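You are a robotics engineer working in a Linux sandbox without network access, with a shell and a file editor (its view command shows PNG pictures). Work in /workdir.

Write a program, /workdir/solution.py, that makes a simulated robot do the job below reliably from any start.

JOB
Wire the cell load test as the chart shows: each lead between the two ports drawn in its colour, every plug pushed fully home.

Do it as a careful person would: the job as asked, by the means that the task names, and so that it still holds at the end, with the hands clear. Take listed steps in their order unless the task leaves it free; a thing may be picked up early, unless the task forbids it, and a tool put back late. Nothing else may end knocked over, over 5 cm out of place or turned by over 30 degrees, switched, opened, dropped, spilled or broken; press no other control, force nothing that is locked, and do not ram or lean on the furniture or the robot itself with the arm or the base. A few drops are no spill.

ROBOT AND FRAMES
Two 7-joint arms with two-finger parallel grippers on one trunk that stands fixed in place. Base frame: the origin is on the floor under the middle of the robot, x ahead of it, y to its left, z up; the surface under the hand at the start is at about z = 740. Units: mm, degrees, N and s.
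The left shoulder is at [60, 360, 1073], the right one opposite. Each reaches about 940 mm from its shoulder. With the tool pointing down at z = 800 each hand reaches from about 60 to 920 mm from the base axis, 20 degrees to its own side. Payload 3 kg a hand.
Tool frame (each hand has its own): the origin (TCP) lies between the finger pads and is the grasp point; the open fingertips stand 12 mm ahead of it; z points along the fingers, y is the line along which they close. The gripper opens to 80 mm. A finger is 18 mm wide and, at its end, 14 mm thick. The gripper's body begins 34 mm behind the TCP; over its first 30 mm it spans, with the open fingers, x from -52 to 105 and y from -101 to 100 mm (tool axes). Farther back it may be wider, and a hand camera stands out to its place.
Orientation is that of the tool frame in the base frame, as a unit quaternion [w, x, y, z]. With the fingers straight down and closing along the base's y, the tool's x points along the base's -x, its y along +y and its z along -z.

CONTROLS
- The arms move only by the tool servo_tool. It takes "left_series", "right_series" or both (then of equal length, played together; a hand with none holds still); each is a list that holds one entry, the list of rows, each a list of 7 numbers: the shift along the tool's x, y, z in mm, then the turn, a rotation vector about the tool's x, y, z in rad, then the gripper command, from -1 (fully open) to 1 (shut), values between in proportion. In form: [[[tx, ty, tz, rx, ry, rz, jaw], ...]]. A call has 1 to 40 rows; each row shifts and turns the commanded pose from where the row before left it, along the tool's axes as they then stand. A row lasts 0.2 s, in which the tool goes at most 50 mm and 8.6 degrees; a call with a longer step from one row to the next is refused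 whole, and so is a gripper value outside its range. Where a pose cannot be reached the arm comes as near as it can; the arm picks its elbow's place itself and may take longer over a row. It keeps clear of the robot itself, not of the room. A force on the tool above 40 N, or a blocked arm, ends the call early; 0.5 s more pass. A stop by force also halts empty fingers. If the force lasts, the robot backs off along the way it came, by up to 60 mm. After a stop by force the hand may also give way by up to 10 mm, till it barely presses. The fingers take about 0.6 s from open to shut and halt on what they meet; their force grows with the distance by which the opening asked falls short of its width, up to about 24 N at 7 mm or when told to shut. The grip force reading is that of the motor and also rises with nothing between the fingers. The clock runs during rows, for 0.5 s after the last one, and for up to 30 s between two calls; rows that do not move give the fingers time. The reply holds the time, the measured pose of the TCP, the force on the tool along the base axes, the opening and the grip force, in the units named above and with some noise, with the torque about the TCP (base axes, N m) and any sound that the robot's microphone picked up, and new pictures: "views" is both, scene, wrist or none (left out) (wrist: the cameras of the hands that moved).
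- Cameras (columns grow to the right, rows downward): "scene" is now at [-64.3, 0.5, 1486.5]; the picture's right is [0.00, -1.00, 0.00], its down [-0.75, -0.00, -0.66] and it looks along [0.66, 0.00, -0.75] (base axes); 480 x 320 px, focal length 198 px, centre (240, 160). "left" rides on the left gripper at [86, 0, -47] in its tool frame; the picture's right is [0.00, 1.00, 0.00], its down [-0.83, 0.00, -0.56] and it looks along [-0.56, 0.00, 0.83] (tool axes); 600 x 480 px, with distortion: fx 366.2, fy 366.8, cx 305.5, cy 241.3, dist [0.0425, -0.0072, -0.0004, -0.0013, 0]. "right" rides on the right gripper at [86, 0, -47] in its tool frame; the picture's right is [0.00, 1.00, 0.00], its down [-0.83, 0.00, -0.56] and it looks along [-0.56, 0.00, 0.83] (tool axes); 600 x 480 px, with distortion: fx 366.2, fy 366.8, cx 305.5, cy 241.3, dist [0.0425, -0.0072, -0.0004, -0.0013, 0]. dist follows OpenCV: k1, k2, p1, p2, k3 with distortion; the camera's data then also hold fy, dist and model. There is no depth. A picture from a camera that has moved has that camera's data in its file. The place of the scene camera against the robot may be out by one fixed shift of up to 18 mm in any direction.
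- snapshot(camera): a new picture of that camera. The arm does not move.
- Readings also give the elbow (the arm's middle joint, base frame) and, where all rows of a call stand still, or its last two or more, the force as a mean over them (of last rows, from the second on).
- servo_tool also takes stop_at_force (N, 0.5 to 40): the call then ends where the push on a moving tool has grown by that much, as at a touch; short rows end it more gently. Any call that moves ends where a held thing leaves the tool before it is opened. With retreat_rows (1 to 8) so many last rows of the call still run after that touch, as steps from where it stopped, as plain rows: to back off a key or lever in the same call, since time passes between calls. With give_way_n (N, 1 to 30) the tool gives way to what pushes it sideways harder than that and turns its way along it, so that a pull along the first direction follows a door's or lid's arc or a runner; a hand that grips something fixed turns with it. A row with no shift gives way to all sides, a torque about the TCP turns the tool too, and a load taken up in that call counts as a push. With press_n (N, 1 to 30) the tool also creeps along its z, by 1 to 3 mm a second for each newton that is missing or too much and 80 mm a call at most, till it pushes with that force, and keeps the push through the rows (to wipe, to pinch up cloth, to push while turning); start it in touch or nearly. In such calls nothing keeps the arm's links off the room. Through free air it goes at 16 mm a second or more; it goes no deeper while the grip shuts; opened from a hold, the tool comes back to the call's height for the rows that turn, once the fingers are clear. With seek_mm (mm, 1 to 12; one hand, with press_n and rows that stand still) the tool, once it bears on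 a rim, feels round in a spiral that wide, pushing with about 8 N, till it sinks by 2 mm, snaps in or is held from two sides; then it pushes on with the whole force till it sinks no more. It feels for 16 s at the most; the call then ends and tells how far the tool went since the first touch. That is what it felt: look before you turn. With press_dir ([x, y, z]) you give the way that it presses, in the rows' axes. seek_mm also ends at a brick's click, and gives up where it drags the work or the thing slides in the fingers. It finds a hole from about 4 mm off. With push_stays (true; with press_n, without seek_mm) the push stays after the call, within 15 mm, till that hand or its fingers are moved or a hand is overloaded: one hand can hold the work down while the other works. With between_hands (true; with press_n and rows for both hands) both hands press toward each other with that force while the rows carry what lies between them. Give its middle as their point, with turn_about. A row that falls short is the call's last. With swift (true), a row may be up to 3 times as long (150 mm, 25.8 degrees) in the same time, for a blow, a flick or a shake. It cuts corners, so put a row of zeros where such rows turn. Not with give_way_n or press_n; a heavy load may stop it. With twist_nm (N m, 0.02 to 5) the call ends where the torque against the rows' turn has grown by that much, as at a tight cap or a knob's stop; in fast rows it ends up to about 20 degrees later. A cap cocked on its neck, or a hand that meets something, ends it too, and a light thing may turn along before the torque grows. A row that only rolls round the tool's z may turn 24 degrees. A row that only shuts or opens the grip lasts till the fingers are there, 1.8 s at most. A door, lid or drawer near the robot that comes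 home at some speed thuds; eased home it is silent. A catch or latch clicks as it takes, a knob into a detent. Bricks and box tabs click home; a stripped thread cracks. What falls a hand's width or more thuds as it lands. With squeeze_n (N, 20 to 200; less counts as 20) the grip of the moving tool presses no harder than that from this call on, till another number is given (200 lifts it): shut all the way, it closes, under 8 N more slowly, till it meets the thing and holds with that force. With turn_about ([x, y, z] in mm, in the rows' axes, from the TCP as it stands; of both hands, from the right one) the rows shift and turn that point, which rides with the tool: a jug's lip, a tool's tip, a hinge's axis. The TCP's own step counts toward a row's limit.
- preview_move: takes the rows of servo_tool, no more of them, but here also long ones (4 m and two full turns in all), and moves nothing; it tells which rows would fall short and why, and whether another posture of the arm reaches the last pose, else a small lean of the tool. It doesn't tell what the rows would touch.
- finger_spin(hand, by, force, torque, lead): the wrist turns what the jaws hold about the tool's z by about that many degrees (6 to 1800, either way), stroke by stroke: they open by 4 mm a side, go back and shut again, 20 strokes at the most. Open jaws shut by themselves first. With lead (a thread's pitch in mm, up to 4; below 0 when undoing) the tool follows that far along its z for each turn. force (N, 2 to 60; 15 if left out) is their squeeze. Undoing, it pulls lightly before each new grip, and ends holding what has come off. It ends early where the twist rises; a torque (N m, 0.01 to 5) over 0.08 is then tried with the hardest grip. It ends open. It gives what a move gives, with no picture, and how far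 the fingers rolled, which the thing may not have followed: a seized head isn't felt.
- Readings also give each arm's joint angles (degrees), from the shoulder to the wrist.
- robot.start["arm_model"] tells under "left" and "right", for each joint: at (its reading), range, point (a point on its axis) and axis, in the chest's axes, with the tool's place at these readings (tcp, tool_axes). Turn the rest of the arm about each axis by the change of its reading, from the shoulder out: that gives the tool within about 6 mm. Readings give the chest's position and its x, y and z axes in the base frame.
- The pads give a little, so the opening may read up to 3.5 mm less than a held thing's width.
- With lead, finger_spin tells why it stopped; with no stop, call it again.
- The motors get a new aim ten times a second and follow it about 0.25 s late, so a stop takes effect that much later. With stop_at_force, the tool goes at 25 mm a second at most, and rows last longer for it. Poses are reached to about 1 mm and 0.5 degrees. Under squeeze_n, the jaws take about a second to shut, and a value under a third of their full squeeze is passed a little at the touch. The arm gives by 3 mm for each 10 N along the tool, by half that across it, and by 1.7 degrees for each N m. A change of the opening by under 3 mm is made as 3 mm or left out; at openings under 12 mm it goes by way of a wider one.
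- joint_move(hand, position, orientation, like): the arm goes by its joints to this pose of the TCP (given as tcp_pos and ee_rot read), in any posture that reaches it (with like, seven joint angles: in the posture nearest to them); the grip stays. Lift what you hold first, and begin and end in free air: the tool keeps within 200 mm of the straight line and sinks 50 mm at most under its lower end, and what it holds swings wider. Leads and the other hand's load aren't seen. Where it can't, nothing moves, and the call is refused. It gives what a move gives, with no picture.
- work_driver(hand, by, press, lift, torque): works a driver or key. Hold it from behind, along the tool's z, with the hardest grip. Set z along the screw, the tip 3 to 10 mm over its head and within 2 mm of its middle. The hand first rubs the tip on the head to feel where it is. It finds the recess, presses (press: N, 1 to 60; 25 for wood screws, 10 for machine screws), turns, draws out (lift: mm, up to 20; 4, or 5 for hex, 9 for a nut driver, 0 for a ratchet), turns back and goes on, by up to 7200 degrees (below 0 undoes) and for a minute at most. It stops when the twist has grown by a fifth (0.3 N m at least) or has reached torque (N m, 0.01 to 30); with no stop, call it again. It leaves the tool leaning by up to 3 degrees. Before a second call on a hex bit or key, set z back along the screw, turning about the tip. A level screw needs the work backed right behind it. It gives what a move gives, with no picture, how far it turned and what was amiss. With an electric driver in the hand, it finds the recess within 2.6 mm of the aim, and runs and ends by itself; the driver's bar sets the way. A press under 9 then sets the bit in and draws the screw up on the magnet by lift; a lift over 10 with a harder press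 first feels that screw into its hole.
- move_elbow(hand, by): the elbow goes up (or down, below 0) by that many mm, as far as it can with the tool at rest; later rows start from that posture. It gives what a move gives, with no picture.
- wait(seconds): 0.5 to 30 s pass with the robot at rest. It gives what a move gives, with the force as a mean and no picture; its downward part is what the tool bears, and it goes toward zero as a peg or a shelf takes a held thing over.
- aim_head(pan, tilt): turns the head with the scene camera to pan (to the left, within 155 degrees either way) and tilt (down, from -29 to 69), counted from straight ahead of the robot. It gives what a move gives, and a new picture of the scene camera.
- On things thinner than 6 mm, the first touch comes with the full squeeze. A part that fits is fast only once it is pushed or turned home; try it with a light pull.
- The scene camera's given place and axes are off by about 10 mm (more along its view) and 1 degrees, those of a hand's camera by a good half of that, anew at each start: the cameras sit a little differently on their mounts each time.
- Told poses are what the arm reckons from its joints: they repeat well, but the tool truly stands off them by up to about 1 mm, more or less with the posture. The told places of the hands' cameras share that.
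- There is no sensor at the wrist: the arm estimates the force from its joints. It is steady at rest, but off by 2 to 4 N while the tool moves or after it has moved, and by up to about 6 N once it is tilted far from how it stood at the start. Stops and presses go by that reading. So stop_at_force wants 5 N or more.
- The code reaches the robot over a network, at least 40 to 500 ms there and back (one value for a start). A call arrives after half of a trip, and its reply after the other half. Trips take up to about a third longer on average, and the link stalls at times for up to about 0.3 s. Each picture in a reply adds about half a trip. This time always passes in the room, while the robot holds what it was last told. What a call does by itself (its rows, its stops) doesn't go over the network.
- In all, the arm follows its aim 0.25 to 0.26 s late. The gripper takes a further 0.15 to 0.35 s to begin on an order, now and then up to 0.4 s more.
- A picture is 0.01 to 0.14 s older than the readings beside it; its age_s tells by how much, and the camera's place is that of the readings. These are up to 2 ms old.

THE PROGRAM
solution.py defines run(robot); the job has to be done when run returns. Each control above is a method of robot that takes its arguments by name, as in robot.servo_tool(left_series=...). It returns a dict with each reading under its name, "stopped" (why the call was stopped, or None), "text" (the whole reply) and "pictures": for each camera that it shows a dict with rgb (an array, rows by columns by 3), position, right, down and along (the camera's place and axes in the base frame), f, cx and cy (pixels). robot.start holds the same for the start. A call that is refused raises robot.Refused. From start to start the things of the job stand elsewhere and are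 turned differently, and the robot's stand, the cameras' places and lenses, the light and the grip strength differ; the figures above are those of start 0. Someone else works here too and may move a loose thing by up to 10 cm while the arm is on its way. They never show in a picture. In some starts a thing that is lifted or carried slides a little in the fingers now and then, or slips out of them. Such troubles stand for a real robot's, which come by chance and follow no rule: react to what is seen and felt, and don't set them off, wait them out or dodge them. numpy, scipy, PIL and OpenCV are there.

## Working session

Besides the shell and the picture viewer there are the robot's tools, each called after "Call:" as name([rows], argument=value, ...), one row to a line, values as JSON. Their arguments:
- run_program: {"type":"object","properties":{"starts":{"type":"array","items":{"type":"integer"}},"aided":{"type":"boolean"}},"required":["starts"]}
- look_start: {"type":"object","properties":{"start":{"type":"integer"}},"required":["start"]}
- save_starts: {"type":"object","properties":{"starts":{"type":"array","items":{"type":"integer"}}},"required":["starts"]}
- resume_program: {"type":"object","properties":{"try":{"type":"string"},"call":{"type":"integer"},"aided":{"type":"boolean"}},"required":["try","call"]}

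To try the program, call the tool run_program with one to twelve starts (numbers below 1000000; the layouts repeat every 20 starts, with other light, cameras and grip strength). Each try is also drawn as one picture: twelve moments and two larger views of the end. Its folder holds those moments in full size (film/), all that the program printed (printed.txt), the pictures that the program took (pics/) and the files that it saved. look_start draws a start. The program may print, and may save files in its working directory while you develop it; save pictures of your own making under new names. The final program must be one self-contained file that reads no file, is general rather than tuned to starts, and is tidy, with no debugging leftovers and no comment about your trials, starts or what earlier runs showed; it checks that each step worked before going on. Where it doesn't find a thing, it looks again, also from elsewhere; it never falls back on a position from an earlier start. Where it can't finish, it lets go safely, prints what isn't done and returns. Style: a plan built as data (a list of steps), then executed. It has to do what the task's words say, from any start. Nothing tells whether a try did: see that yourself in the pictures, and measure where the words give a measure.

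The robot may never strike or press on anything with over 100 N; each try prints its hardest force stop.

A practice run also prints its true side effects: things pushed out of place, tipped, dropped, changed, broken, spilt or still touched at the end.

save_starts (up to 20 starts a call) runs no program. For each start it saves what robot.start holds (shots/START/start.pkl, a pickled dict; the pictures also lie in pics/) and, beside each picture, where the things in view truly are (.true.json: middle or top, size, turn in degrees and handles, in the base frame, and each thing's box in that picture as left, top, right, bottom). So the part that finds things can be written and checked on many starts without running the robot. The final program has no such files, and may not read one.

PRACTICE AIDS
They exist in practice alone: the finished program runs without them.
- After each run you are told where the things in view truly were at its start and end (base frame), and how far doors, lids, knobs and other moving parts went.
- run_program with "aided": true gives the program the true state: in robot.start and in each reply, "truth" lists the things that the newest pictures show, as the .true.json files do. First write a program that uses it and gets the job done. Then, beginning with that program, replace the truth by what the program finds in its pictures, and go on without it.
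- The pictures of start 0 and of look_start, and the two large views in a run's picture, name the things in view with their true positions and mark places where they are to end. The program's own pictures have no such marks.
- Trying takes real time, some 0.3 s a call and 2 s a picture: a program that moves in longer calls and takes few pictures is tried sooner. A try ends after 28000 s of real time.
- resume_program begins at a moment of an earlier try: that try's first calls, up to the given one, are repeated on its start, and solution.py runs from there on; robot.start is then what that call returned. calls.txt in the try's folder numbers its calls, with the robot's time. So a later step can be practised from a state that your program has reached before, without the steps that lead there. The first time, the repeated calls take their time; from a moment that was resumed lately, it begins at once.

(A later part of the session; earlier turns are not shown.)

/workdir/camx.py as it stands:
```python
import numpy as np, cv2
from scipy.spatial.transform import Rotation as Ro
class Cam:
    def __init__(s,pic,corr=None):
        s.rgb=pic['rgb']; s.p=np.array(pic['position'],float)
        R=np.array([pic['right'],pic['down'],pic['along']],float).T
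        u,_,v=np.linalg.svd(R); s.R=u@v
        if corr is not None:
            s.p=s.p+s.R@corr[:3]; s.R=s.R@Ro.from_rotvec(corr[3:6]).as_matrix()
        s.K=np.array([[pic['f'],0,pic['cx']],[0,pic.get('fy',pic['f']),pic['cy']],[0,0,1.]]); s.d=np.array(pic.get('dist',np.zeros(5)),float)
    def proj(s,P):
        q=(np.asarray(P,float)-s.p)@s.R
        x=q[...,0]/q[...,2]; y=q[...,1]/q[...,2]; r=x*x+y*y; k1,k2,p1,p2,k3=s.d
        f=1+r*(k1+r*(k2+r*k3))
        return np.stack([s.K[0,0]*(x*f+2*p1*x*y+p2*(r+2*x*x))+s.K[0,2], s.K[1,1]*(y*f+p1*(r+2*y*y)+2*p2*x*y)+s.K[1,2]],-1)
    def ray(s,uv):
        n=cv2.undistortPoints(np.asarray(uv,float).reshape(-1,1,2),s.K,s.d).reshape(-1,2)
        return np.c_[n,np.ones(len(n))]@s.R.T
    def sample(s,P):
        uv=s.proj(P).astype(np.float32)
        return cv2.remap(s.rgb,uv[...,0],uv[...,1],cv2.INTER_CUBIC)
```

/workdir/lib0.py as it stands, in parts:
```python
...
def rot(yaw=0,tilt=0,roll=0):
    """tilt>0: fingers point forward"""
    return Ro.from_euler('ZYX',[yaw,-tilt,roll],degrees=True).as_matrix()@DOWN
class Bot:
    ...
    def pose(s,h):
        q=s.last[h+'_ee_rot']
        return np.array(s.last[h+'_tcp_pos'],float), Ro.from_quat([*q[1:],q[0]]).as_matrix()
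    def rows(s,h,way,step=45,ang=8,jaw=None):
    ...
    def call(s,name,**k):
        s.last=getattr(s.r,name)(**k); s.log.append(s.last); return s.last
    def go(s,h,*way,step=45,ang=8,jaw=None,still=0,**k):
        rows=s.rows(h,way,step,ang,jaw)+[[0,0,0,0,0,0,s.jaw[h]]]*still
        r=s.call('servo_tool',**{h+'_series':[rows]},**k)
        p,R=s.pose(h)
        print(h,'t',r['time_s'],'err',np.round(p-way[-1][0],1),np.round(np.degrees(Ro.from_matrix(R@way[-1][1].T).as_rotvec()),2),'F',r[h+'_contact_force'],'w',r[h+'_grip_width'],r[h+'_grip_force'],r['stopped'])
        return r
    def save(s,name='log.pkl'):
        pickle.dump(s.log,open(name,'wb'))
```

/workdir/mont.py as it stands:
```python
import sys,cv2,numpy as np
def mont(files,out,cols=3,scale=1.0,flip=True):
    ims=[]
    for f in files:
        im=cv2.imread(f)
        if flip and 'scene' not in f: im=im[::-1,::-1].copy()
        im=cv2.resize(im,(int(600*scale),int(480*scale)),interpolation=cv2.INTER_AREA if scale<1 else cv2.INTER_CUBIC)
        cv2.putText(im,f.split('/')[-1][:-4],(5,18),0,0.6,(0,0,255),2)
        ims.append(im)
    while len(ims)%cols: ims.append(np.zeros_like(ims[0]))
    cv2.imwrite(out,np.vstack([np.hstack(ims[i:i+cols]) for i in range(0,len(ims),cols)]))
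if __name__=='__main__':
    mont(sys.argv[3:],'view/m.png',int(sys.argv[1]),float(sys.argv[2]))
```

Call:
run_program(starts=[0], aided=true)

```text
start 0: the program ran to its end; ended at 34 s after 20 calls; force stops 0; side effects: none; picture: runs/004_start0/film.png
truly, at the start (base frame, mm): yellow test lead middle [491.0, -36.0, 743.0]; yellow test plug middle [598.0, 27.0, 746.0], turned -72.0 degrees; yellow test plug middle [614.0, -23.0, 746.0], turned -72.0 degrees; blue test lead middle [412.0, -198.0, 743.0]; blue test plug middle [530.0, -154.0, 746.0], turned -84.0 degrees; blue test plug middle [532.0, -207.0, 746.0], turned -76.0 degrees; red test lead middle [526.0, 98.0, 743.0]; red test plug middle [644.0, 133.0, 746.0], turned -86.0 degrees; red test plug middle [648.0, 81.0, 746.0], turned -86.0 degrees; green test lead middle [479.0, 206.0, 743.0]; green test plug middle [585.0, 268.0, 746.0], turned -72.0 degrees; green test plug middle [602.0, 219.0, 746.0], turned -72.0 degrees; black test lead middle [488.0, -168.0, 743.0]; black test plug middle [596.0, -108.0, 746.0], turned -73.0 degrees; black test plug middle [611.0, -158.0, 746.0], turned -73.0 degrees; dipole lid middle [642.0, -355.0, 746.0], turned -82.0 degrees
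truly, at the end (base frame, mm): yellow test lead middle [491.0, -36.0, 743.0]; yellow test plug middle [598.0, 27.0, 746.0], turned -72.0 degrees; yellow test plug middle [614.0, -23.0, 746.0], turned -72.0 degrees; blue test lead middle [412.0, -198.0, 743.0]; red test lead middle [571.0, 61.0, 748.0]; red test plug middle [644.0, 133.0, 746.0], turned -85.0 degrees; red test plug middle [718.0, 50.0, 766.0], turned -90.0 degrees; green test lead middle [479.0, 206.0, 743.0]; green test plug middle [585.0, 268.0, 746.0], turned -72.0 degrees; green test plug middle [602.0, 219.0, 746.0], turned -72.0 degrees; black test lead middle [488.0, -168.0, 743.0]; black test plug middle [596.0, -108.0, 746.0], turned -73.0 degrees; black test plug middle [611.0, -158.0, 746.0], turned -73.0 degrees; dipole lid middle [642.0, -355.0, 746.0], turned -82.0 degrees; wiring chart middle [959.0, 31.0, 873.0], turned -92.0 degrees; orange director element middle [537.0, -356.0, 753.0], turned -87.0 degrees
ed; the commanded pose now lies on the row's line, as far along as the tool got
[('red', [644.0, 133.0, 746.0], 5.0, 90), ('red', [716.0, 50.0, 766.0], 0.0, 91)]
time_s: 24.3
left_tcp_pos: [707.9, 49.5, 772.5]
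left_ee_rot: [-0.005, -0.001, 1.0, 0.0]
left_contact_force: [0.6, -0.9, -2.1]
left_torque: [-0.1, 0.13, -0.07]
left_grip_width: 11.4
left_grip_force: 24.2
left_joint angles: [19.4, 53.9, 7.8, 81.5, -8.4, 45.7, 30.0]
left_elbow: [343.1, 249.1, 1193.1]
right_tcp_pos: [659.6, -130.3, 809.4]
right_ee_rot: [0.154, -0.69, 0.691, 0.151]
right_contact_force: [0.6, -1.3, 2.4]
right_torque: [0.23, 0.14, 0.12]
right_grip_width: 80.0
right_grip_force: 0.1
right_joint angles: [-4.0, 39.1, 23.0, 110.5, 21.3, 28.0, -94.8]
right_elbow: [320.1, -345.9, 1269.9]
left joints allow a turn about the tool's z of: [260.0, -110.0]
chest position: [0.2, -0.1, 1073.0]
chest axes: [[1.0, 0.0, -0.0001], [0.0, 1.0, 0.0], [0.0001, 0.0, 1.0]]
head pan, tilt: [0.3, 49.0]
stopped in row 4 (left hand): the force on the tool changed by as much as was asked; the commanded pose now lies on the row's line, as far along as the tool got
[('red', [644.0, 133.0, 746.0], 5.0, 90), ('red', [718.0, 50.0, 766.0], 0.0, 90)]
time_s: 30.7
left_tcp_pos: [710.6, 49.2, 773.1]
left_ee_rot: [-0.014, -0.004, 1.0, 0.004]
left_contact_force: [-0.4, -0.1, -1.1]
left_mean force: [-8.34, 1.09, -0.01]
left_torque: [-0.16, 0.1, 0.03]
left_grip_width: 11.4
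left_grip_force: 23.7
left_joint angles: [19.6, 54.8, 7.6, 79.4, -8.1, 48.0, 30.1]
left_elbow: [344.0, 247.0, 1187.8]
right_tcp_pos: [659.5, -130.2, 809.5]
right_ee_rot: [0.154, -0.69, 0.691, 0.151]
right_contact_force: [0.5, -1.1, 2.3]
right_mean force: [0.65, -1.26, 2.42]
right_torque: [0.22, 0.19, 0.1]
right_grip_width: 80.0
right_grip_force: 0.0
right_joint angles: [-4.0, 39.1, 23.1, 110.5, 21.3, 28.0, -94.8]
right_elbow: [320.1, -345.9, 1269.9]
left joints allow a turn about the tool's z of: [260.0, -110.0]
the left tool went since the first touch: [2.5, -0.2, 0.4]
chest position: [0.1, -0.1, 1073.0]
chest axes: [[1.0, 0.0, 0.0], [0.0, 1.0, 0.0], [0.0, 0.0, 1.0]]
head pan, tilt: [0.3, 49.0]
heard: snap
stopped in row 5 (left hand): it sank and bears again, or is held from two sides; the commanded pose is now the measured one
left t 32.7 err [0. 0. 0.] [0. 0. 0.] F [0.4, -0.3, -1.5] w 22.2 0.0 None
left t 33.9 err [-0.2  0.7 -0.3] [0. 0. 0.] F [1.2, 0.8, -0.9] w 22.2 0.1 None
[('red', [644.0, 133.0, 746.0], 5.0, 90), ('red', [718.0, 50.0, 766.0], 0.0, 90)]
```

```bash
cd /workdir; grep -E "^(left|right) t |^\[|heard" runs/004_start0/printed.txt | cut -c1-190; ls runs/004_start0/pics/*.png | xargs -n1 basename | tr '\n' ' '
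```

```text
right t 1.2 err [-0.9  0.5 -0.5] [ 0.   -0.23  0.  ] F [1.1, -1.3, 0.5] w 80.0 0.0 None
left t 3.1 err [-0.5 -0.3  1.4] [0.23 0.12 0.13] F [0.4, -0.9, -1.8] w 27.8 0.1 None
left t 4.9 err [ 0.7 -0.3 -0.6] [-0.22 -0.35  0.01] F [1.1, 0.0, -1.3] w 27.8 0.0 None
[('red', [644.0, 133.0, 746.0], 4.0, 90), ('red', [648.0, 81.0, 746.0], 4.0, 90)]
left t 6.6 err [-0.1  0.6 -0.3] [0.11 0.12 0.01] F [0.3, 0.5, -1.0] w 11.4 23.5 None
[('red', [644.0, 133.0, 746.0], 4.0, 90), ('red', [647.0, 82.0, 746.0], 4.0, 90)]
left t 7.8 err [-0.2  0.  -0.1] [0.11 0.23 0.01] F [0.5, 0.9, -2.4] w 11.4 23.7 None
[('red', [644.0, 133.0, 746.0], 4.0, 90), ('red', [647.0, 81.0, 782.0], 4.0, 90)]
left t 9.6 err [-0.2 -0.3  1. ] [-0.11 -0.34 -0.23] F [0.3, 1.1, -2.3] w 11.4 24.3 None
[('red', [644.0, 133.0, 746.0], 4.0, 90), ('red', [690.0, 50.0, 766.0], 0.0, 90)]
right t 12.7 err [-0.5 -0.1 -0.7] [-0.17 -0.18  0.04] F [0.6, -1.3, 2.5] w 80.0 0.0 None
[('red', [644.0, 133.0, 746.0], 4.0, 90), ('red', [691.0, 50.0, 765.0], 0.0, 90)]
left t 14.4 err [ 0.1 -0.3  0. ] [-0.11  0.11  0.34] F [0.8, 1.0, -0.5] w 11.4 23.9 None
[('red', [644.0, 133.0, 746.0], 5.0, 90), ('red', [696.0, 50.0, 765.0], 1.0, 90)]
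left t 16.0 err [-0.4 -0.4  0.3] [-0.11  0.11 -0.23] F [0.3, 0.1, -1.9] w 11.4 24.0 None
[('red', [644.0, 133.0, 746.0], 5.0, 90), ('red', [701.0, 50.0, 765.0], 0.0, 90)]
left t 17.7 err [ 0.  -0.3  0.8] [-0.11  0.   -0.46] F [-3.4, -1.3, 1.3] w 11.4 24.2 None
[('red', [644.0, 133.0, 746.0], 5.0, 90), ('red', [705.0, 50.0, 766.0], 0.0, 90)]
left t 19.4 err [ 0.4 -0.7  0.6] [ 0.34 -0.34  0.46] F [-1.8, 0.2, 3.3] w 11.4 23.8 None
[('red', [644.0, 133.0, 746.0], 5.0, 90), ('red', [711.0, 50.0, 766.0], 1.0, 91)]
left t 21.1 err [-2.3 -0.3  0.7] [-0.34  0.   -0.23] F [-10.8, -0.7, 4.7] w 11.4 24.5 None
[('red', [644.0, 133.0, 746.0], 5.0, 90), ('red', [714.0, 50.0, 766.0], 0.0, 90)]
left t 22.8 err [-2.5 -0.6  0. ] [0.34 0.57 0.  ] F [1.8, -0.9, -1.5] w 11.4 24.0 stopped in row 5 (left hand): the force on the tool changed by as much as was asked; the commanded pose now 
[('red', [644.0, 133.0, 746.0], 5.0, 90), ('red', [716.0, 50.0, 766.0], 0.0, 91)]
left t 24.3 err [-4.8 -0.6  0.1] [0.   0.57 0.11] F [0.6, -0.9, -2.1] w 11.4 24.2 stopped in row 4 (left hand): the force on the tool changed by as much as was asked; the commanded pose now 
[('red', [644.0, 133.0, 746.0], 5.0, 90), ('red', [716.0, 50.0, 766.0], 0.0, 91)]
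[('red', [644.0, 133.0, 746.0], 5.0, 90), ('red', [718.0, 50.0, 766.0], 0.0, 90)]
heard: snap
left t 32.7 err [0. 0. 0.] [0. 0. 0.] F [0.4, -0.3, -1.5] w 22.2 0.0 None
left t 33.9 err [-0.2  0.7 -0.3] [0. 0. 0.] F [1.2, 0.8, -0.9] w 22.2 0.1 None
[('red', [644.0, 133.0, 746.0], 5.0, 90), ('red', [718.0, 50.0, 766.0], 0.0, 90)]
000_left.png 000_right.png 000_scene.png 003_left.png 004_left.png 006_left.png 007_left.png 008_right.png 008_scene.png 009_left.png 009_scene.png 010_left.png 010_scene.png 011_left.png 011_scene.png 012_left.png 012_scene.png 013_left.png 013_scene.png 014_left.png 014_scene.png 015_left.png 015_scene.png 016_right.png 017_left.png 017_scene.png 018_right.png 020_left.png 020_scene.png 021_right.png 
```

```bash
cd /workdir; python3 mont.py 3 1 runs/004_start0/pics/{004_left,007_left,008_right,016_right,020_left,021_right}.png
```

```text
(no output)
```

View /workdir/view/m.png

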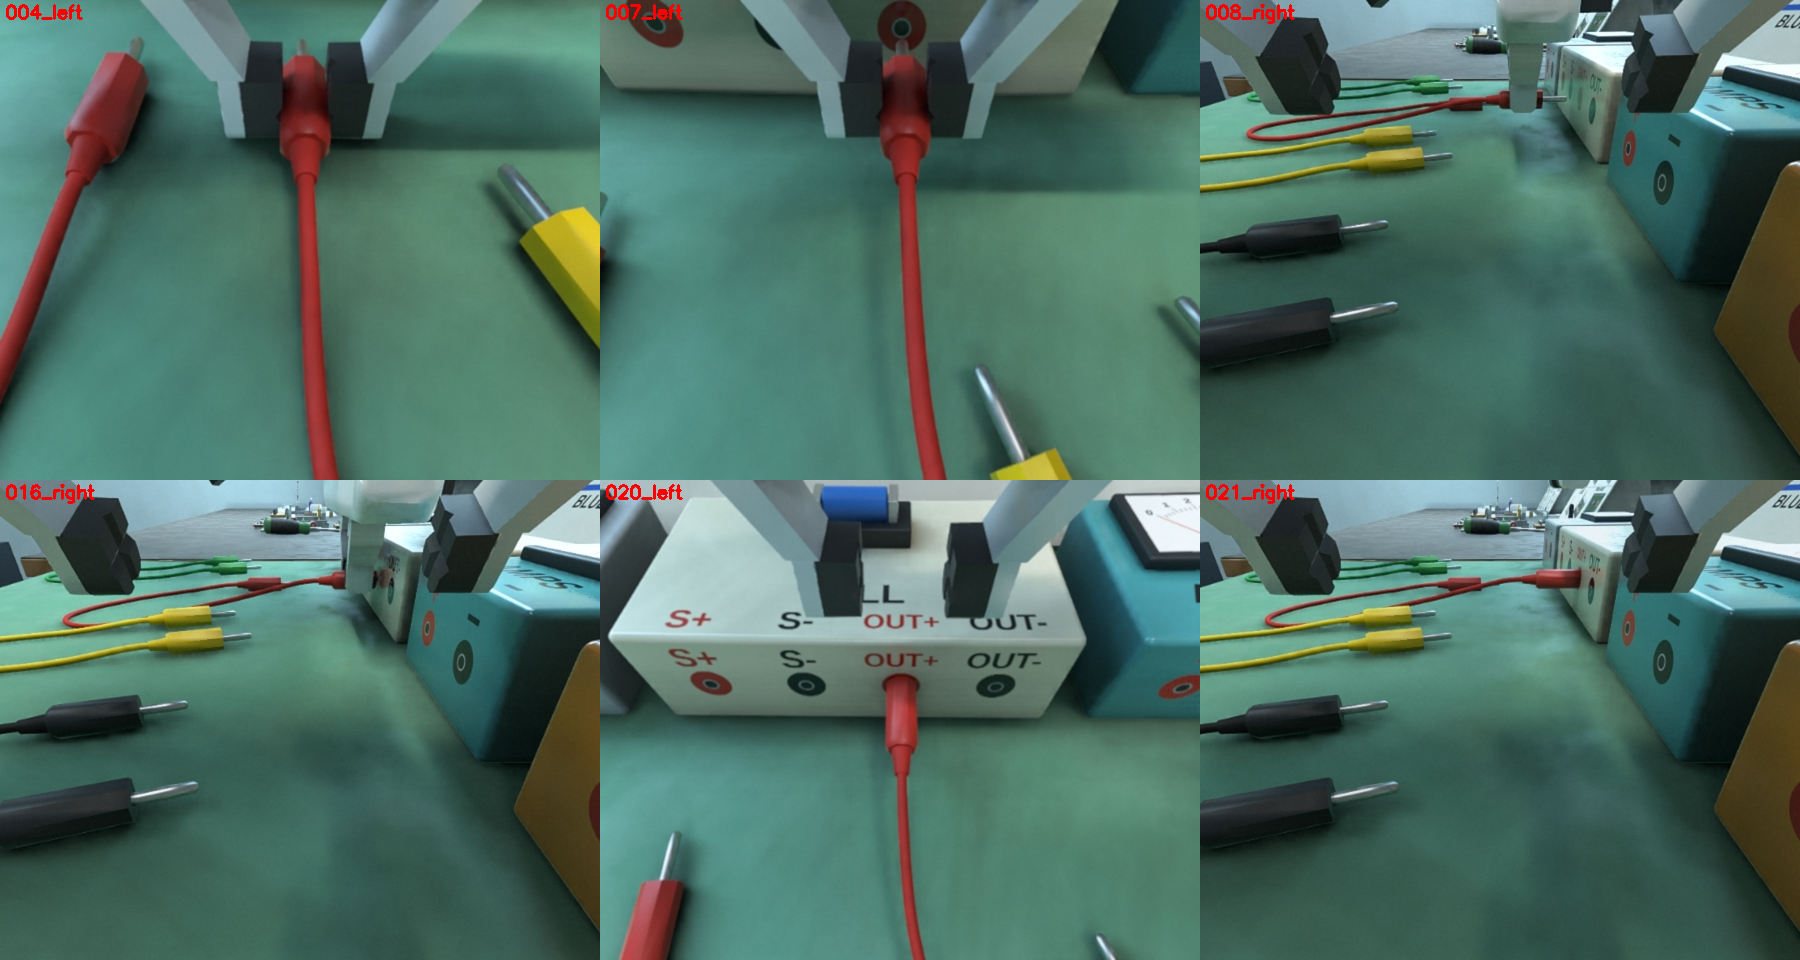

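```bash
cd /workdir; cat lib0.py > solution.py; cat >> solution.py <<'EOF'
def both(b,L,R,**k):
    a=b.rows('left',[L]); c=b.rows('right',[R]); n=max(len(a),len(c))+1
    a+=[[0,0,0,0,0,0,b.jaw['left']]]*(n-len(a)); c+=[[0,0,0,0,0,0,b.jaw['right']]]*(n-len(c))
    return b.call('servo_tool',left_series=[a],right_series=[c],**k)
def run(robot):
    b=Bot(robot)
    both(b,([520,130,1060],rot()),([520,-200,1060],rot()),views='both')
    both(b,([560,110,1020],rot(0,35)),([560,-180,1020],rot(0,35)),views='wrist')
    both(b,([560,130,1000],rot(0,-15)),([560,-200,1000],rot(0,-15)),views='wrist')
    b.save()
EOF
```

```text
(no output)
```

Call:
run_program(starts=[0,1,2,3,4,5,6,7,8,9], aided=true)

```text
start 0: the program ran to its end; ended at 6 s after 3 calls; force stops 0; side effects: none; picture: runs/005_start0/film.png
truly, at the start (base frame, mm): yellow test lead middle [491.0, -36.0, 743.0]; yellow test plug middle [598.0, 27.0, 746.0], turned -72.0 degrees; yellow test plug middle [614.0, -23.0, 746.0], turned -72.0 degrees; blue test lead middle [412.0, -198.0, 743.0]; blue test plug middle [530.0, -154.0, 746.0], turned -84.0 degrees; blue test plug middle [532.0, -207.0, 746.0], turned -76.0 degrees; red test lead middle [526.0, 98.0, 743.0]; red test plug middle [644.0, 133.0, 746.0], turned -86.0 degrees; red test plug middle [648.0, 81.0, 746.0], turned -86.0 degrees; green test lead middle [479.0, 206.0, 743.0]; green test plug middle [585.0, 268.0, 746.0], turned -72.0 degrees; green test plug middle [602.0, 219.0, 746.0], turned -72.0 degrees; black test lead middle [488.0, -168.0, 743.0]; black test plug middle [596.0, -108.0, 746.0], turned -73.0 degrees; black test plug middle [611.0, -158.0, 746.0], turned -73.0 degrees; dipole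 lid middle [642.0, -355.0, 746.0], turned -82.0 degrees
truly, at the end (base frame, mm): yellow test lead middle [491.0, -36.0, 743.0]; yellow test plug middle [598.0, 27.0, 746.0], turned -72.0 degrees; yellow test plug middle [614.0, -23.0, 746.0], turned -72.0 degrees; blue test lead middle [412.0, -198.0, 743.0]; blue test plug middle [530.0, -154.0, 746.0], turned -84.0 degrees; blue test plug middle [532.0, -207.0, 746.0], turned -76.0 degrees; red test lead middle [526.0, 98.0, 743.0]; red test plug middle [644.0, 133.0, 746.0], turned -86.0 degrees; red test plug middle [648.0, 81.0, 746.0], turned -86.0 degrees; green test lead middle [479.0, 206.0, 743.0]; green test plug middle [585.0, 268.0, 746.0], turned -72.0 degrees; green test plug middle [602.0, 219.0, 746.0], turned -72.0 degrees; black test lead middle [488.0, -168.0, 743.0]; black test plug middle [596.0, -108.0, 746.0], turned -73.0 degrees; black test plug middle [611.0, -158.0, 746.0], turned -73.0 degrees; orange director element middle [537.0, -356.0, 753.0], turned -87.0 degrees

start 1: the program ran to its end; ended at 6 s after 3 calls; force stops 0; side effects: none; picture: runs/005_start1/film.png
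truly, at the start (base frame, mm): yellow test lead middle [578.0, -130.0, 743.0]; yellow test plug middle [687.0, -71.0, 746.0], turned -74.0 degrees; yellow test plug middle [701.0, -120.0, 746.0], turned -74.0 degrees; blue test lead middle [424.0, -228.0, 739.0]; blue test plug middle [544.0, -201.0, 746.0], turned -89.0 degrees; blue test plug middle [545.0, -253.0, 746.0], turned -89.0 degrees; red test lead middle [583.0, 41.0, 744.0]; red test plug middle [705.0, 23.0, 746.0], turned -113.0 degrees; red test plug middle [685.0, -26.0, 746.0], turned -104.0 degrees; green test lead middle [574.0, 59.0, 744.0]; green test plug middle [674.0, 130.0, 746.0], turned -69.0 degrees; green test plug middle [695.0, 83.0, 746.0], turned -67.0 degrees; black test lead middle [614.0, -270.0, 743.0]; black test plug middle [729.0, -239.0, 746.0], turned -87.0 degrees; black test plug middle [731.0, -290.0, 746.0], turned -87.0 degrees; orange director element middle [587.0, -456.0, 753.0], turned -87.0 degrees
truly, at the end (base frame, mm): yellow test lead middle [578.0, -130.0, 743.0]; yellow test plug middle [687.0, -71.0, 746.0], turned -74.0 degrees; yellow test plug middle [701.0, -120.0, 746.0], turned -74.0 degrees; blue test lead middle [424.0, -228.0, 739.0]; blue test plug middle [544.0, -201.0, 746.0], turned -89.0 degrees; blue test plug middle [545.0, -253.0, 746.0], turned -89.0 degrees; red test lead middle [583.0, 41.0, 744.0]; red test plug middle [705.0, 23.0, 746.0], turned -113.0 degrees; red test plug middle [685.0, -26.0, 746.0], turned -104.0 degrees; green test lead middle [574.0, 59.0, 744.0]; green test plug middle [674.0, 130.0, 746.0], turned -69.0 degrees; green test plug middle [695.0, 83.0, 746.0], turned -67.0 degrees; black test lead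 middle [614.0, -270.0, 743.0]; black test plug middle [729.0, -239.0, 746.0], turned -87.0 degrees; black test plug middle [731.0, -290.0, 746.0], turned -87.0 degrees; orange director element middle [587.0, -456.0, 753.0], turned -87.0 degrees

start 2: the program ran to its end; ended at 6 s after 3 calls; force stops 0; side effects: none; picture: runs/005_start2/film.png
truly, at the start (base frame, mm): yellow test lead middle [516.0, -21.0, 743.0]; yellow test plug middle [637.0, 1.0, 746.0], turned -92.0 degrees; yellow test plug middle [636.0, -50.0, 746.0], turned -91.0 degrees; blue test lead middle [438.0, -76.0, 741.0]; blue test plug middle [561.0, -60.0, 746.0], turned -88.0 degrees; blue test plug middle [555.0, -111.0, 746.0], turned -96.0 degrees; red test lead middle [562.0, 63.0, 743.0]; red test plug middle [681.0, 94.0, 746.0], turned -87.0 degrees; red test plug middle [683.0, 42.0, 746.0], turned -87.0 degrees; green test lead middle [567.0, 305.0, 743.0]; green test plug middle [683.0, 264.0, 746.0], turned -122.0 degrees; green test plug middle [656.0, 220.0, 746.0], turned -122.0 degrees; black test lead middle [582.0, -92.0, 742.0]; black test plug middle [706.0, -64.0, 746.0], turned -111.0 degrees; black test plug middle [687.0, -113.0, 746.0], turned -111.0 degrees; orange director element middle [587.0, -356.0, 753.0], turned -87.0 degrees
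truly, at the end (base frame, mm): yellow test lead middle [516.0, -21.0, 743.0]; yellow test plug middle [637.0, 1.0, 746.0], turned -92.0 degrees; yellow test plug middle [636.0, -50.0, 746.0], turned -91.0 degrees; blue test lead middle [438.0, -76.0, 741.0]; blue test plug middle [561.0, -60.0, 746.0], turned -88.0 degrees; blue test plug middle [555.0, -111.0, 746.0], turned -96.0 degrees; red test lead middle [562.0, 63.0, 743.0]; red test plug middle [681.0, 94.0, 746.0], turned -87.0 degrees; red test plug middle [683.0, 42.0, 746.0], turned -87.0 degrees; green test lead middle [567.0, 305.0, 743.0]; green test plug middle [683.0, 264.0, 746.0], turned -122.0 degrees; green test plug middle [656.0, 220.0, 746.0], turned -122.0 degrees; black test lead middle [582.0, -92.0, 742.0]; black test plug middle [706.0, -64.0, 746.0], turned -111.0 degrees; black test plug middle [687.0, -113.0, 746.0], turned -111.0 degrees; orange director element middle [587.0, -356.0, 753.0], turned -87.0 degrees

start 3: the program ran to its end; ended at 6 s after 3 calls; force stops 0; side effects: none; picture: runs/005_start3/film.png
truly, at the start (base frame, mm): yellow test lead middle [520.0, -44.0, 743.0]; yellow test plug middle [637.0, -3.0, 746.0], turned -83.0 degrees; yellow test plug middle [642.0, -53.0, 746.0], turned -83.0 degrees; blue test lead middle [436.0, -187.0, 743.0]; blue test plug middle [558.0, -167.0, 746.0], turned -93.0 degrees; blue test plug middle [555.0, -219.0, 746.0], turned -93.0 degrees; red test lead middle [466.0, 62.0, 744.0]; red test plug middle [583.0, 99.0, 746.0], turned -82.0 degrees; red test plug middle [589.0, 47.0, 746.0], turned -86.0 degrees; green test lead middle [496.0, 121.0, 743.0]; green test plug middle [595.0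, 194.0, 746.0], turned -65.0 degrees; green test plug middle [617.0, 147.0, 746.0], turned -68.0 degrees; black test lead middle [548.0, -98.0, 743.0]; black test plug middle [670.0, -104.0, 746.0], turned -101.0 degrees; black test plug middle [658.0, -154.0, 746.0], turned -106.0 degrees; orange director element middle [537.0, -406.0, 753.0], turned -87.0 degrees
truly, at the end (base frame, mm): yellow test lead middle [520.0, -44.0, 743.0]; yellow test plug middle [637.0, -3.0, 746.0], turned -83.0 degrees; yellow test plug middle [642.0, -53.0, 746.0], turned -83.0 degrees; blue test lead middle [436.0, -187.0, 743.0]; blue test plug middle [558.0, -167.0, 746.0], turned -93.0 degrees; blue test plug middle [555.0, -219.0, 746.0], turned -93.0 degrees; red test lead middle [466.0, 62.0, 744.0]; red test plug middle [583.0, 99.0, 746.0], turned -82.0 degrees; red test plug middle [589.0, 47.0, 746.0], turned -86.0 degrees; green test lead middle [496.0, 121.0, 743.0]; green test plug middle [595.0, 194.0, 746.0], turned -65.0 degrees; green test plug middle [617.0, 147.0, 746.0], turned -68.0 degrees; black test lead middle [548.0, -98.0, 743.0]; black test plug middle [670.0, -104.0, 746.0], turned -101.0 degrees; black test plug middle [658.0, -154.0, 746.0], turned -106.0 degrees; orange director element middle [537.0, -406.0, 753.0], turned -87.0 degrees

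start 4: the program ran to its end; ended at 9 s after 3 calls; force stops 0; side effects: none; picture: runs/005_start4/film.png
truly, at the start (base frame, mm): yellow test lead middle [491.0, -64.0, 743.0]; yellow test plug middle [614.0, -67.0, 746.0], turned -103.0 degrees; yellow test plug middle [602.0, -118.0, 746.0], turned -103.0 degrees; blue test lead middle [426.0, -354.0, 743.0]; blue test plug middle [509.0, -263.0, 746.0], turned -54.0 degrees; blue test plug middle [539.0, -305.0, 746.0], turned -54.0 degrees; red test lead middle [414.0, -24.0, 744.0]; red test plug middle [526.0, 34.0, 746.0], turned -74.0 degrees; red test plug middle [535.0, -19.0, 746.0], turned -73.0 degrees; green test lead middle [443.0, 106.0, 743.0]; green test plug middle [564.0, 131.0, 746.0], turned -91.0 degrees; green test plug middle [563.0, 79.0, 746.0], turned -91.0 degrees; black test lead middle [501.0, -265.0, 743.0]; black test plug middle [618.0, -226.0, 746.0], turned -84.0 degrees; black test plug middle [624.0, -277.0, 746.0], turned -84.0 degrees; orange director element middle [487.0, -456.0, 753.0], turned -87.0 degrees
truly, at the end (base frame, mm): yellow test lead middle [491.0, -64.0, 743.0]; yellow test plug middle [614.0, -67.0, 746.0], turned -103.0 degrees; yellow test plug middle [602.0, -118.0, 746.0], turned -103.0 degrees; blue test lead middle [426.0, -354.0, 743.0]; blue test plug middle [509.0, -263.0, 746.0], turned -54.0 degrees; blue test plug middle [539.0, -305.0, 746.0], turned -54.0 degrees; red test lead middle [414.0, -24.0, 744.0]; red test plug middle [526.0, 34.0, 746.0], turned -74.0 degrees; red test plug middle [535.0, -19.0, 746.0], turned -73.0 degrees; green test lead middle [443.0, 106.0, 743.0]; green test plug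 middle [564.0, 131.0, 746.0], turned -91.0 degrees; green test plug middle [563.0, 79.0, 746.0], turned -91.0 degrees; black test lead middle [501.0, -265.0, 743.0]; black test plug middle [618.0, -226.0, 746.0], turned -84.0 degrees; black test plug middle [624.0, -277.0, 746.0], turned -84.0 degrees; dipole lid middle [592.0, -455.0, 746.0], turned -82.0 degrees

start 5: the program ran to its end; ended at 6 s after 3 calls; force stops 0; side effects: none; picture: runs/005_start5/film.png
truly, at the start (base frame, mm): yellow test lead middle [425.0, -104.0, 743.0]; yellow test plug middle [525.0, -31.0, 746.0], turned -67.0 degrees; yellow test plug middle [546.0, -78.0, 746.0], turned -66.0 degrees; blue test lead middle [450.0, -259.0, 743.0]; blue test plug middle [572.0, -246.0, 746.0], turned -96.0 degrees; blue test plug middle [567.0, -298.0, 746.0], turned -96.0 degrees; red test lead middle [496.0, -45.0, 743.0]; red test plug middle [615.0, -7.0, 746.0], turned -83.0 degrees; red test plug middle [617.0, -60.0, 746.0], turned -84.0 degrees; green test lead middle [468.0, 147.0, 743.0]; green test plug middle [587.0, 180.0, 746.0], turned -87.0 degrees; green test plug middle [590.0, 128.0, 746.0], turned -87.0 degrees; black test lead middle [488.0, -211.0, 743.0]; black test plug middle [581.0, -130.0, 746.0], turned -61.0 degrees; black test plug middle [606.0, -176.0, 746.0], turned -61.0 degrees; orange director element middle [487.0, -406.0, 753.0], turned -87.0 degrees
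truly, at the end (base frame, mm): yellow test lead middle [425.0, -104.0, 743.0]; yellow test plug middle [525.0, -31.0, 746.0], turned -67.0 degrees; yellow test plug middle [546.0, -78.0, 746.0], turned -66.0 degrees; blue test lead middle [450.0, -259.0, 743.0]; blue test plug middle [572.0, -246.0, 746.0], turned -96.0 degrees; blue test plug middle [567.0, -298.0, 746.0], turned -96.0 degrees; red test lead middle [496.0, -45.0, 743.0]; red test plug middle [615.0, -7.0, 746.0], turned -83.0 degrees; red test plug middle [617.0, -60.0, 746.0], turned -84.0 degrees; green test lead middle [468.0, 147.0, 743.0]; green test plug middle [587.0, 180.0, 746.0], turned -87.0 degrees; green test plug middle [590.0, 128.0, 746.0], turned -87.0 degrees; black test lead middle [488.0, -211.0, 743.0]; black test plug middle [581.0, -130.0, 746.0], turned -61.0 degrees; black test plug middle [606.0, -176.0, 746.0], turned -61.0 degrees; dipole lid middle [592.0, -405.0, 746.0], turned -82.0 degrees

start 6: the program ran to its end; ended at 6 s after 3 calls; force stops 0; side effects: none; picture: runs/005_start6/film.png
truly, at the start (base frame, mm): yellow test lead middle [460.0, -127.0, 743.0]; yellow test plug middle [582.0, -137.0, 746.0], turned -105.0 degrees; yellow test plug middle [569.0, -187.0, 746.0], turned -105.0 degrees; blue test lead middle [466.0, -406.0, 743.0]; blue test plug middle [577.0, -353.0, 746.0], turned -77.0 degrees; blue test plug middle [589.0, -404.0, 746.0], turned -77.0 degrees; red test lead middle [496.0, -94.0, 743.0]; red test plug middle [600.0, -30.0, 746.0], turned -72.0 degrees; red test plug middle [619.0, -79.0, 746.0], turned -71.0 degrees; green test lead middle [477.0, 35.0, 743.0]; green test plug middle [593.0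, 76.0, 746.0], turned -82.0 degrees; green test plug middle [600.0, 25.0, 746.0], turned -82.0 degrees; black test lead middle [418.0, -202.0, 743.0]; black test plug middle [537.0, -235.0, 746.0], turned -118.0 degrees; black test plug middle [512.0, -281.0, 746.0], turned -118.0 degrees; orange director element middle [487.0, -506.0, 753.0], turned -87.0 degrees
truly, at the end (base frame, mm): yellow test lead middle [460.0, -127.0, 743.0]; yellow test plug middle [582.0, -137.0, 746.0], turned -105.0 degrees; yellow test plug middle [569.0, -187.0, 746.0], turned -105.0 degrees; blue test lead middle [466.0, -406.0, 743.0]; blue test plug middle [577.0, -353.0, 746.0], turned -77.0 degrees; blue test plug middle [589.0, -404.0, 746.0], turned -77.0 degrees; red test lead middle [496.0, -94.0, 743.0]; red test plug middle [600.0, -30.0, 746.0], turned -72.0 degrees; red test plug middle [619.0, -79.0, 746.0], turned -71.0 degrees; green test lead middle [477.0, 35.0, 743.0]; green test plug middle [593.0, 76.0, 746.0], turned -82.0 degrees; green test plug middle [600.0, 25.0, 746.0], turned -82.0 degrees; black test lead middle [418.0, -202.0, 743.0]; black test plug middle [537.0, -235.0, 746.0], turned -118.0 degrees; black test plug middle [512.0, -281.0, 746.0], turned -118.0 degrees; wiring chart middle [914.0, -138.0, 873.0], turned -90.0 degrees

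start 7: the program ran to its end; ended at 6 s after 3 calls; force stops 0; side effects: none; picture: runs/005_start7/film.png
truly, at the start (base frame, mm): yellow test lead middle [491.0, -58.0, 743.0]; yellow test plug middle [614.0, -47.0, 746.0], turned -97.0 degrees; yellow test plug middle [608.0, -98.0, 746.0], turned -97.0 degrees; blue test lead middle [454.0, -313.0, 743.0]; blue test plug middle [574.0, -283.0, 746.0], turned -88.0 degrees; blue test plug middle [575.0, -335.0, 746.0], turned -88.0 degrees; red test lead middle [481.0, 27.0, 743.0]; red test plug middle [595.0, 74.0, 746.0], turned -80.0 degrees; red test plug middle [604.0, 22.0, 746.0], turned -80.0 degrees; green test lead middle [458.0, 199.0, 743.0]; green test plug middle [580.0, 218.0, 746.0], turned -93.0 degrees; green test plug middle [577.0, 166.0, 746.0], turned -93.0 degrees; black test lead middle [396.0, -113.0, 743.0]; black test plug middle [518.0, -97.0, 746.0], turned -95.0 degrees; black test plug middle [514.0, -149.0, 746.0], turned -95.0 degrees; orange director element middle [487.0, -406.0, 753.0], turned -87.0 degrees
truly, at the end (base frame, mm): yellow test lead middle [491.0, -58.0, 743.0]; yellow test plug middle [614.0, -47.0, 746.0], turned -97.0 degrees; yellow test plug middle [608.0, -98.0, 746.0], turned -97.0 degrees; blue test lead middle [454.0, -313.0, 743.0]; blue test plug middle [574.0, -283.0, 746.0], turned -88.0 degrees; blue test plug middle [575.0, -335.0, 746.0], turned -88.0 degrees; red test lead middle [481.0, 27.0, 743.0]; red test plug middle [595.0, 74.0, 746.0], turned -80.0 degrees; red test plug middle [604.0, 22.0, 746.0], turned -80.0 degrees; green test lead middle [458.0, 199.0, 743.0]; green test plug middle [580.0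, 218.0, 746.0], turned -93.0 degrees; green test plug middle [577.0, 166.0, 746.0], turned -93.0 degrees; black test lead middle [396.0, -113.0, 743.0]; black test plug middle [518.0, -97.0, 746.0], turned -95.0 degrees; black test plug middle [514.0, -149.0, 746.0], turned -95.0 degrees; dipole lid middle [592.0, -405.0, 746.0], turned -82.0 degrees

start 8: the program ran to its end; ended at 7 s after 3 calls; force stops 0; side effects: none; picture: runs/005_start8/film.png
truly, at the start (base frame, mm): yellow test lead middle [604.0, -16.0, 745.0]; yellow test plug middle [716.0, 34.0, 746.0], turned -78.0 degrees; yellow test plug middle [726.0, -17.0, 746.0], turned -78.0 degrees; blue test lead middle [551.0, -290.0, 743.0]; blue test plug middle [648.0, -213.0, 746.0], turned -64.0 degrees; blue test plug middle [670.0, -260.0, 746.0], turned -64.0 degrees; red test lead middle [519.0, 90.0, 743.0]; red test plug middle [630.0, 145.0, 746.0], turned -76.0 degrees; red test plug middle [641.0, 94.0, 746.0], turned -76.0 degrees; green test lead middle [538.0, 195.0, 743.0]; green test plug middle [654.0, 237.0, 746.0], turned -82.0 degrees; green test plug middle [661.0, 185.0, 746.0], turned -82.0 degrees; black test lead middle [454.0, 30.0, 742.0]; black test plug middle [576.0, 46.0, 746.0], turned -93.0 degrees; black test plug middle [572.0, -5.0, 746.0], turned -98.0 degrees; orange director element middle [587.0, -356.0, 753.0], turned -87.0 degrees
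truly, at the end (base frame, mm): yellow test lead middle [604.0, -16.0, 745.0]; yellow test plug middle [716.0, 34.0, 746.0], turned -78.0 degrees; yellow test plug middle [726.0, -17.0, 746.0], turned -78.0 degrees; blue test lead middle [551.0, -290.0, 743.0]; blue test plug middle [648.0, -213.0, 746.0], turned -64.0 degrees; blue test plug middle [670.0, -260.0, 746.0], turned -64.0 degrees; red test lead middle [519.0, 90.0, 743.0]; red test plug middle [630.0, 145.0, 746.0], turned -76.0 degrees; red test plug middle [641.0, 94.0, 746.0], turned -76.0 degrees; green test lead middle [538.0, 195.0, 743.0]; green test plug middle [654.0, 237.0, 746.0], turned -82.0 degrees; green test plug middle [661.0, 185.0, 746.0], turned -82.0 degrees; black test lead middle [454.0, 30.0, 742.0]; black test plug middle [576.0, 46.0, 746.0], turned -93.0 degrees; black test plug middle [572.0, -5.0, 746.0], turned -98.0 degrees; orange director element middle [587.0, -356.0, 753.0], turned -87.0 degrees

start 9: the program ran to its end; ended at 6 s after 3 calls; force stops 0; side effects: none; picture: runs/005_start9/film.png
truly, at the start (base frame, mm): yellow test lead middle [511.0, 55.0, 743.0]; yellow test plug middle [632.0, 70.0, 746.0], turned -92.0 degrees; yellow test plug middle [631.0, 18.0, 746.0], turned -93.0 degrees; blue test lead middle [402.0, -146.0, 743.0]; blue test plug middle [525.0, -133.0, 746.0], turned -96.0 degrees; blue test plug middle [519.0, -184.0, 746.0], turned -96.0 degrees; red test lead middle [430.0, 206.0, 744.0]; red test plug middle [553.0, 196.0, 746.0], turned -104.0 degrees; red test plug middle [538.0, 147.0, 746.0], turned -109.0 degrees; green test lead middle [447.0, 265.0, 743.0]; green test plug middle [566.0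, 297.0, 746.0], turned -86.0 degrees; green test plug middle [569.0, 245.0, 746.0], turned -93.0 degrees; black test lead middle [435.0, -15.0, 743.0]; black test plug middle [558.0, -5.0, 746.0], turned -94.0 degrees; black test plug middle [550.0, -50.0, 746.0], turned -96.0 degrees; orange director element middle [487.0, -306.0, 753.0], turned -87.0 degrees
truly, at the end (base frame, mm): yellow test lead middle [511.0, 55.0, 743.0]; yellow test plug middle [632.0, 70.0, 746.0], turned -92.0 degrees; yellow test plug middle [631.0, 18.0, 746.0], turned -93.0 degrees; blue test lead middle [402.0, -146.0, 743.0]; blue test plug middle [525.0, -133.0, 746.0], turned -96.0 degrees; blue test plug middle [519.0, -184.0, 746.0], turned -96.0 degrees; red test lead middle [430.0, 206.0, 744.0]; red test plug middle [553.0, 196.0, 746.0], turned -104.0 degrees; red test plug middle [538.0, 147.0, 746.0], turned -109.0 degrees; green test lead middle [447.0, 265.0, 743.0]; green test plug middle [566.0, 297.0, 746.0], turned -86.0 degrees; green test plug middle [569.0, 245.0, 746.0], turned -93.0 degrees; black test lead middle [435.0, -15.0, 743.0]; black test plug middle [558.0, -5.0, 746.0], turned -94.0 degrees; black test plug middle [550.0, -50.0, 746.0], turned -96.0 degrees; dipole lid middle [592.0, -305.0, 746.0], turned -82.0 degrees
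```

```bash
cd /workdir; cat > t4.py <<'EOF'
import pickle,numpy as np,cv2
from camx import *
T=[]
for s in [1,2,3,6,8,9]:
    L=pickle.load(open(f'runs/005_start{s}/log.pkl','rb'))
    c=Cam(L[0]['pictures']['left' if s in(1,3,9) else 'right'])
    X,Y=np.meshgrid(np.arange(850,370,-1.),np.arange(300,-300,-1.)+(c.p[1]*.6),indexing='ij')
    T.append(c.sample(np.stack([X,Y,0*X+746],-1)))
cv2.imwrite('view/m.png',np.vstack([np.hstack(T[:3]),np.hstack(T[3:])])[...,::-1])
EOF
python3 t4.py
```

```text
(no output)
```

View /workdir/view/m.png

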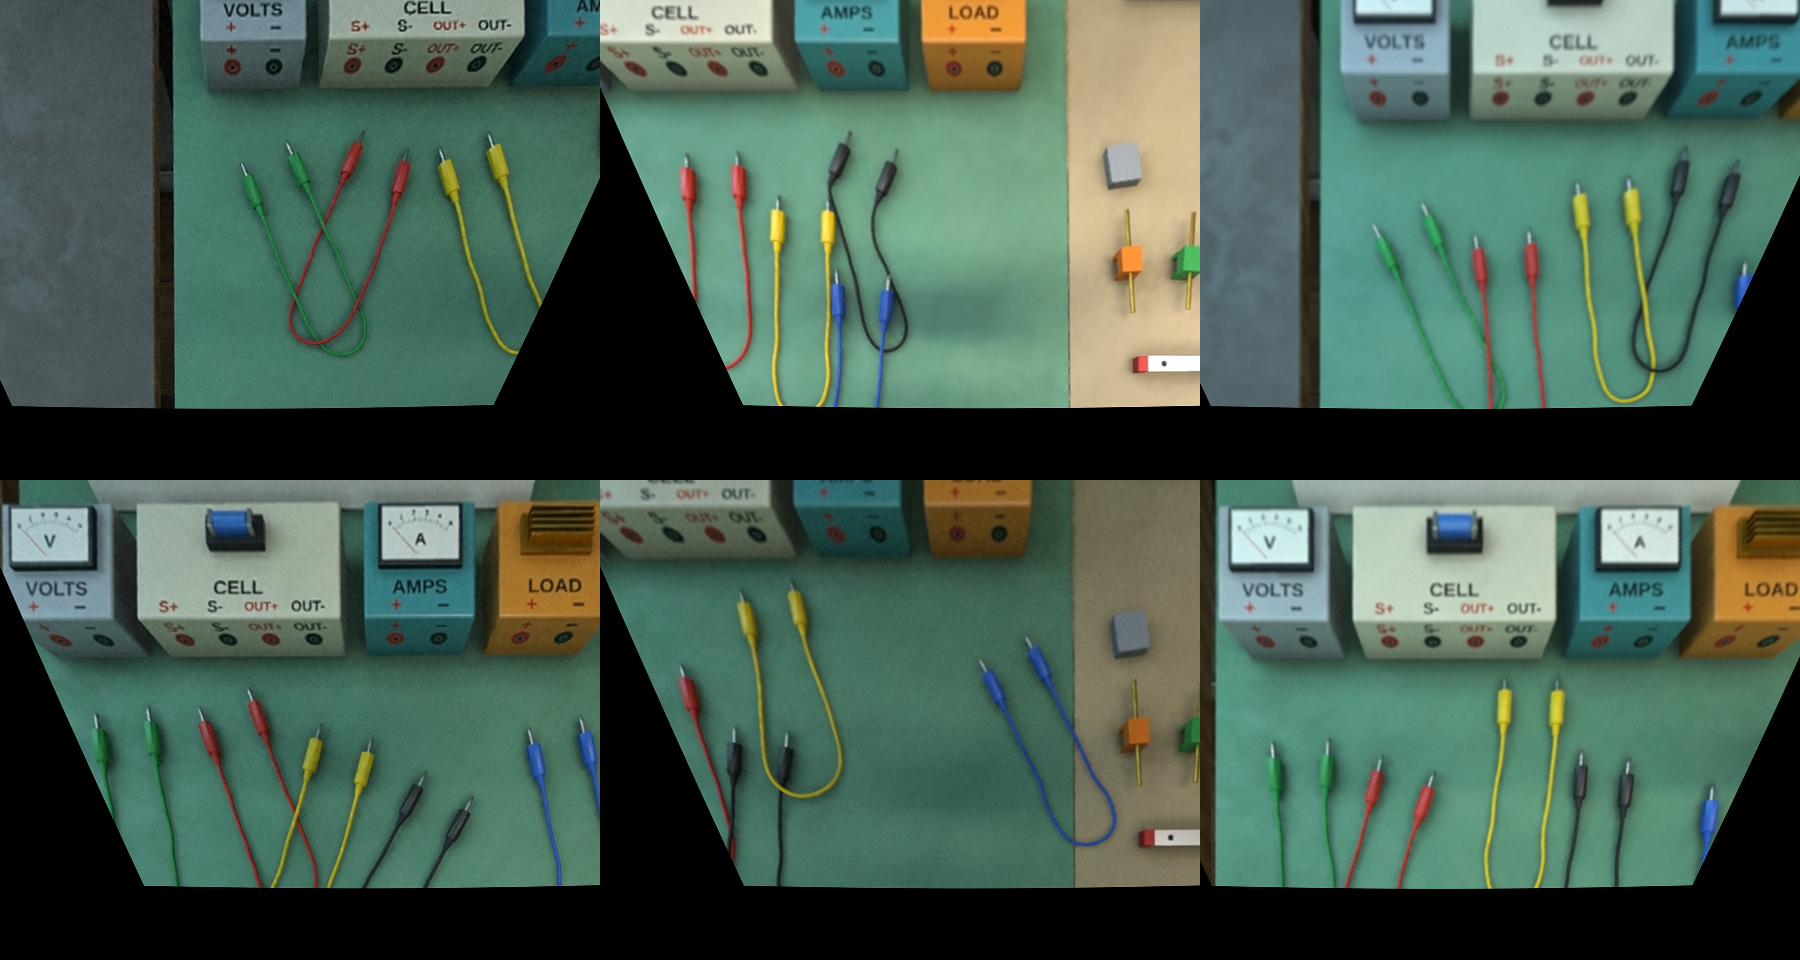

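```bash
cd /workdir; cat > lib1.py <<'EOF'
OFF=np.array([0,40,116,156,196,236,312,352,428,468.])
WIRE=dict(yellow=(0,2),blue=(1,3),red=(4,6),black=(5,9),green=(7,8))
def both(b,L,R,**k):
    a=b.rows('left',[L]); c=b.rows('right',[R]); n=max(len(a),len(c))+1
    a+=[[0,0,0,0,0,0,b.jaw['left']]]*(n-len(a)); c+=[[0,0,0,0,0,0,b.jaw['right']]]*(n-len(c))
    return b.call('servo_tool',left_series=[a],right_series=[c],**k)
def tplugs(r,col): return [t for t in r.get('truth',[]) if t['name']==col+' test plug']
def u(y): return np.array([np.cos(np.radians(y)),np.sin(np.radians(y)),0])
def wrap(a): return (a+180)%360-180
EOF
cat lib0.py lib1.py > solution.py; cat >> solution.py <<'EOF'
def run(robot):
    b=Bot(robot)
    o=[t for t in robot.start['truth'] if 'orange dir' in t['name'] or 'lid' in t['name']][0]
    c=np.array(o['centre']); d=c-([537,-356,0] if 'orange' in o['name'] else [642,-355,0])
    S=[np.array([725+d[0],246+d[1]-k,766.]) for k in OFF]
    PL=([430,d[1]+330,1050],rot()); PR=([430,d[1]-330,1050],rot())
    def survey():
        r=both(b,([430+d[0],d[1]+150,1080],rot()),([430+d[0],d[1]-150,1080],rot()),views='wrist')
        print([(t['name'][:3],t['centre'],wrap(t['yaw']+90),t['tilt']) for t in r['truth'] if 'plug' in t['name']])
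        return r
    for col,first in [('red',1),('black',1),('yellow',0),('green',1),('blue',0)]:
        for n in range(2):
            r=survey()
            ps=[t for t in tplugs(r,col) if t['centre'][0]<S[0][0]-15 or t['centre'][2]<760]
            ps.sort(key=lambda t:-t['centre'][1])
            if not ps: continue
            t=ps[first] if len(ps)==2 else ps[0]
            s=S[WIRE[col][first if n==0 else 1-first]]
            yaw=wrap(t['yaw']+90); g=np.array(t['centre'])-9*u(yaw)
            h='left' if (g[1]+s[1])>0 else 'right'
            b.go('right' if h=='left' else 'left',PR if h=='left' else PL)
            b.go(h,([*g[:2],830],rot(yaw)),jaw=.4)
            b.go(h,([*g[:2],754],rot(yaw)),step=20,views='wrist')
            b.go(h,([*g[:2],754],rot(yaw)),jaw=1,still=3)
            a=[s[0]-75,s[1],800]
            b.go(h,([*g[:2],820],rot(yaw)),([a[0]-30,a[1],820],rot()),([s[0]-45,s[1],774],rot()),step=25,views='both')
            print(tplugs(b.last,col))
            b.go(h,([s[0]-38,s[1],774],rot()),step=5)
            b.go(h,([s[0]-21,s[1],774],rot()),step=4,stop_at_force=12)
            r=b.call('servo_tool',**{h+'_series':[[[0,0,0,0,0,0,1]]*5]},press_n=20,press_dir=[-1,0,0],seek_mm=3)
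            print(col,r['stopped'],r.get('heard'),b.pose(h)[0]-s,r['time_s'])
            p,R=b.pose(h)
            b.go(h,(p,R),jaw=.5,still=2)
            b.go(h,(p+[-3,0,70],R),step=25,views='wrist')
    survey()
    b.save()
EOF
```

```text
(no output)
```

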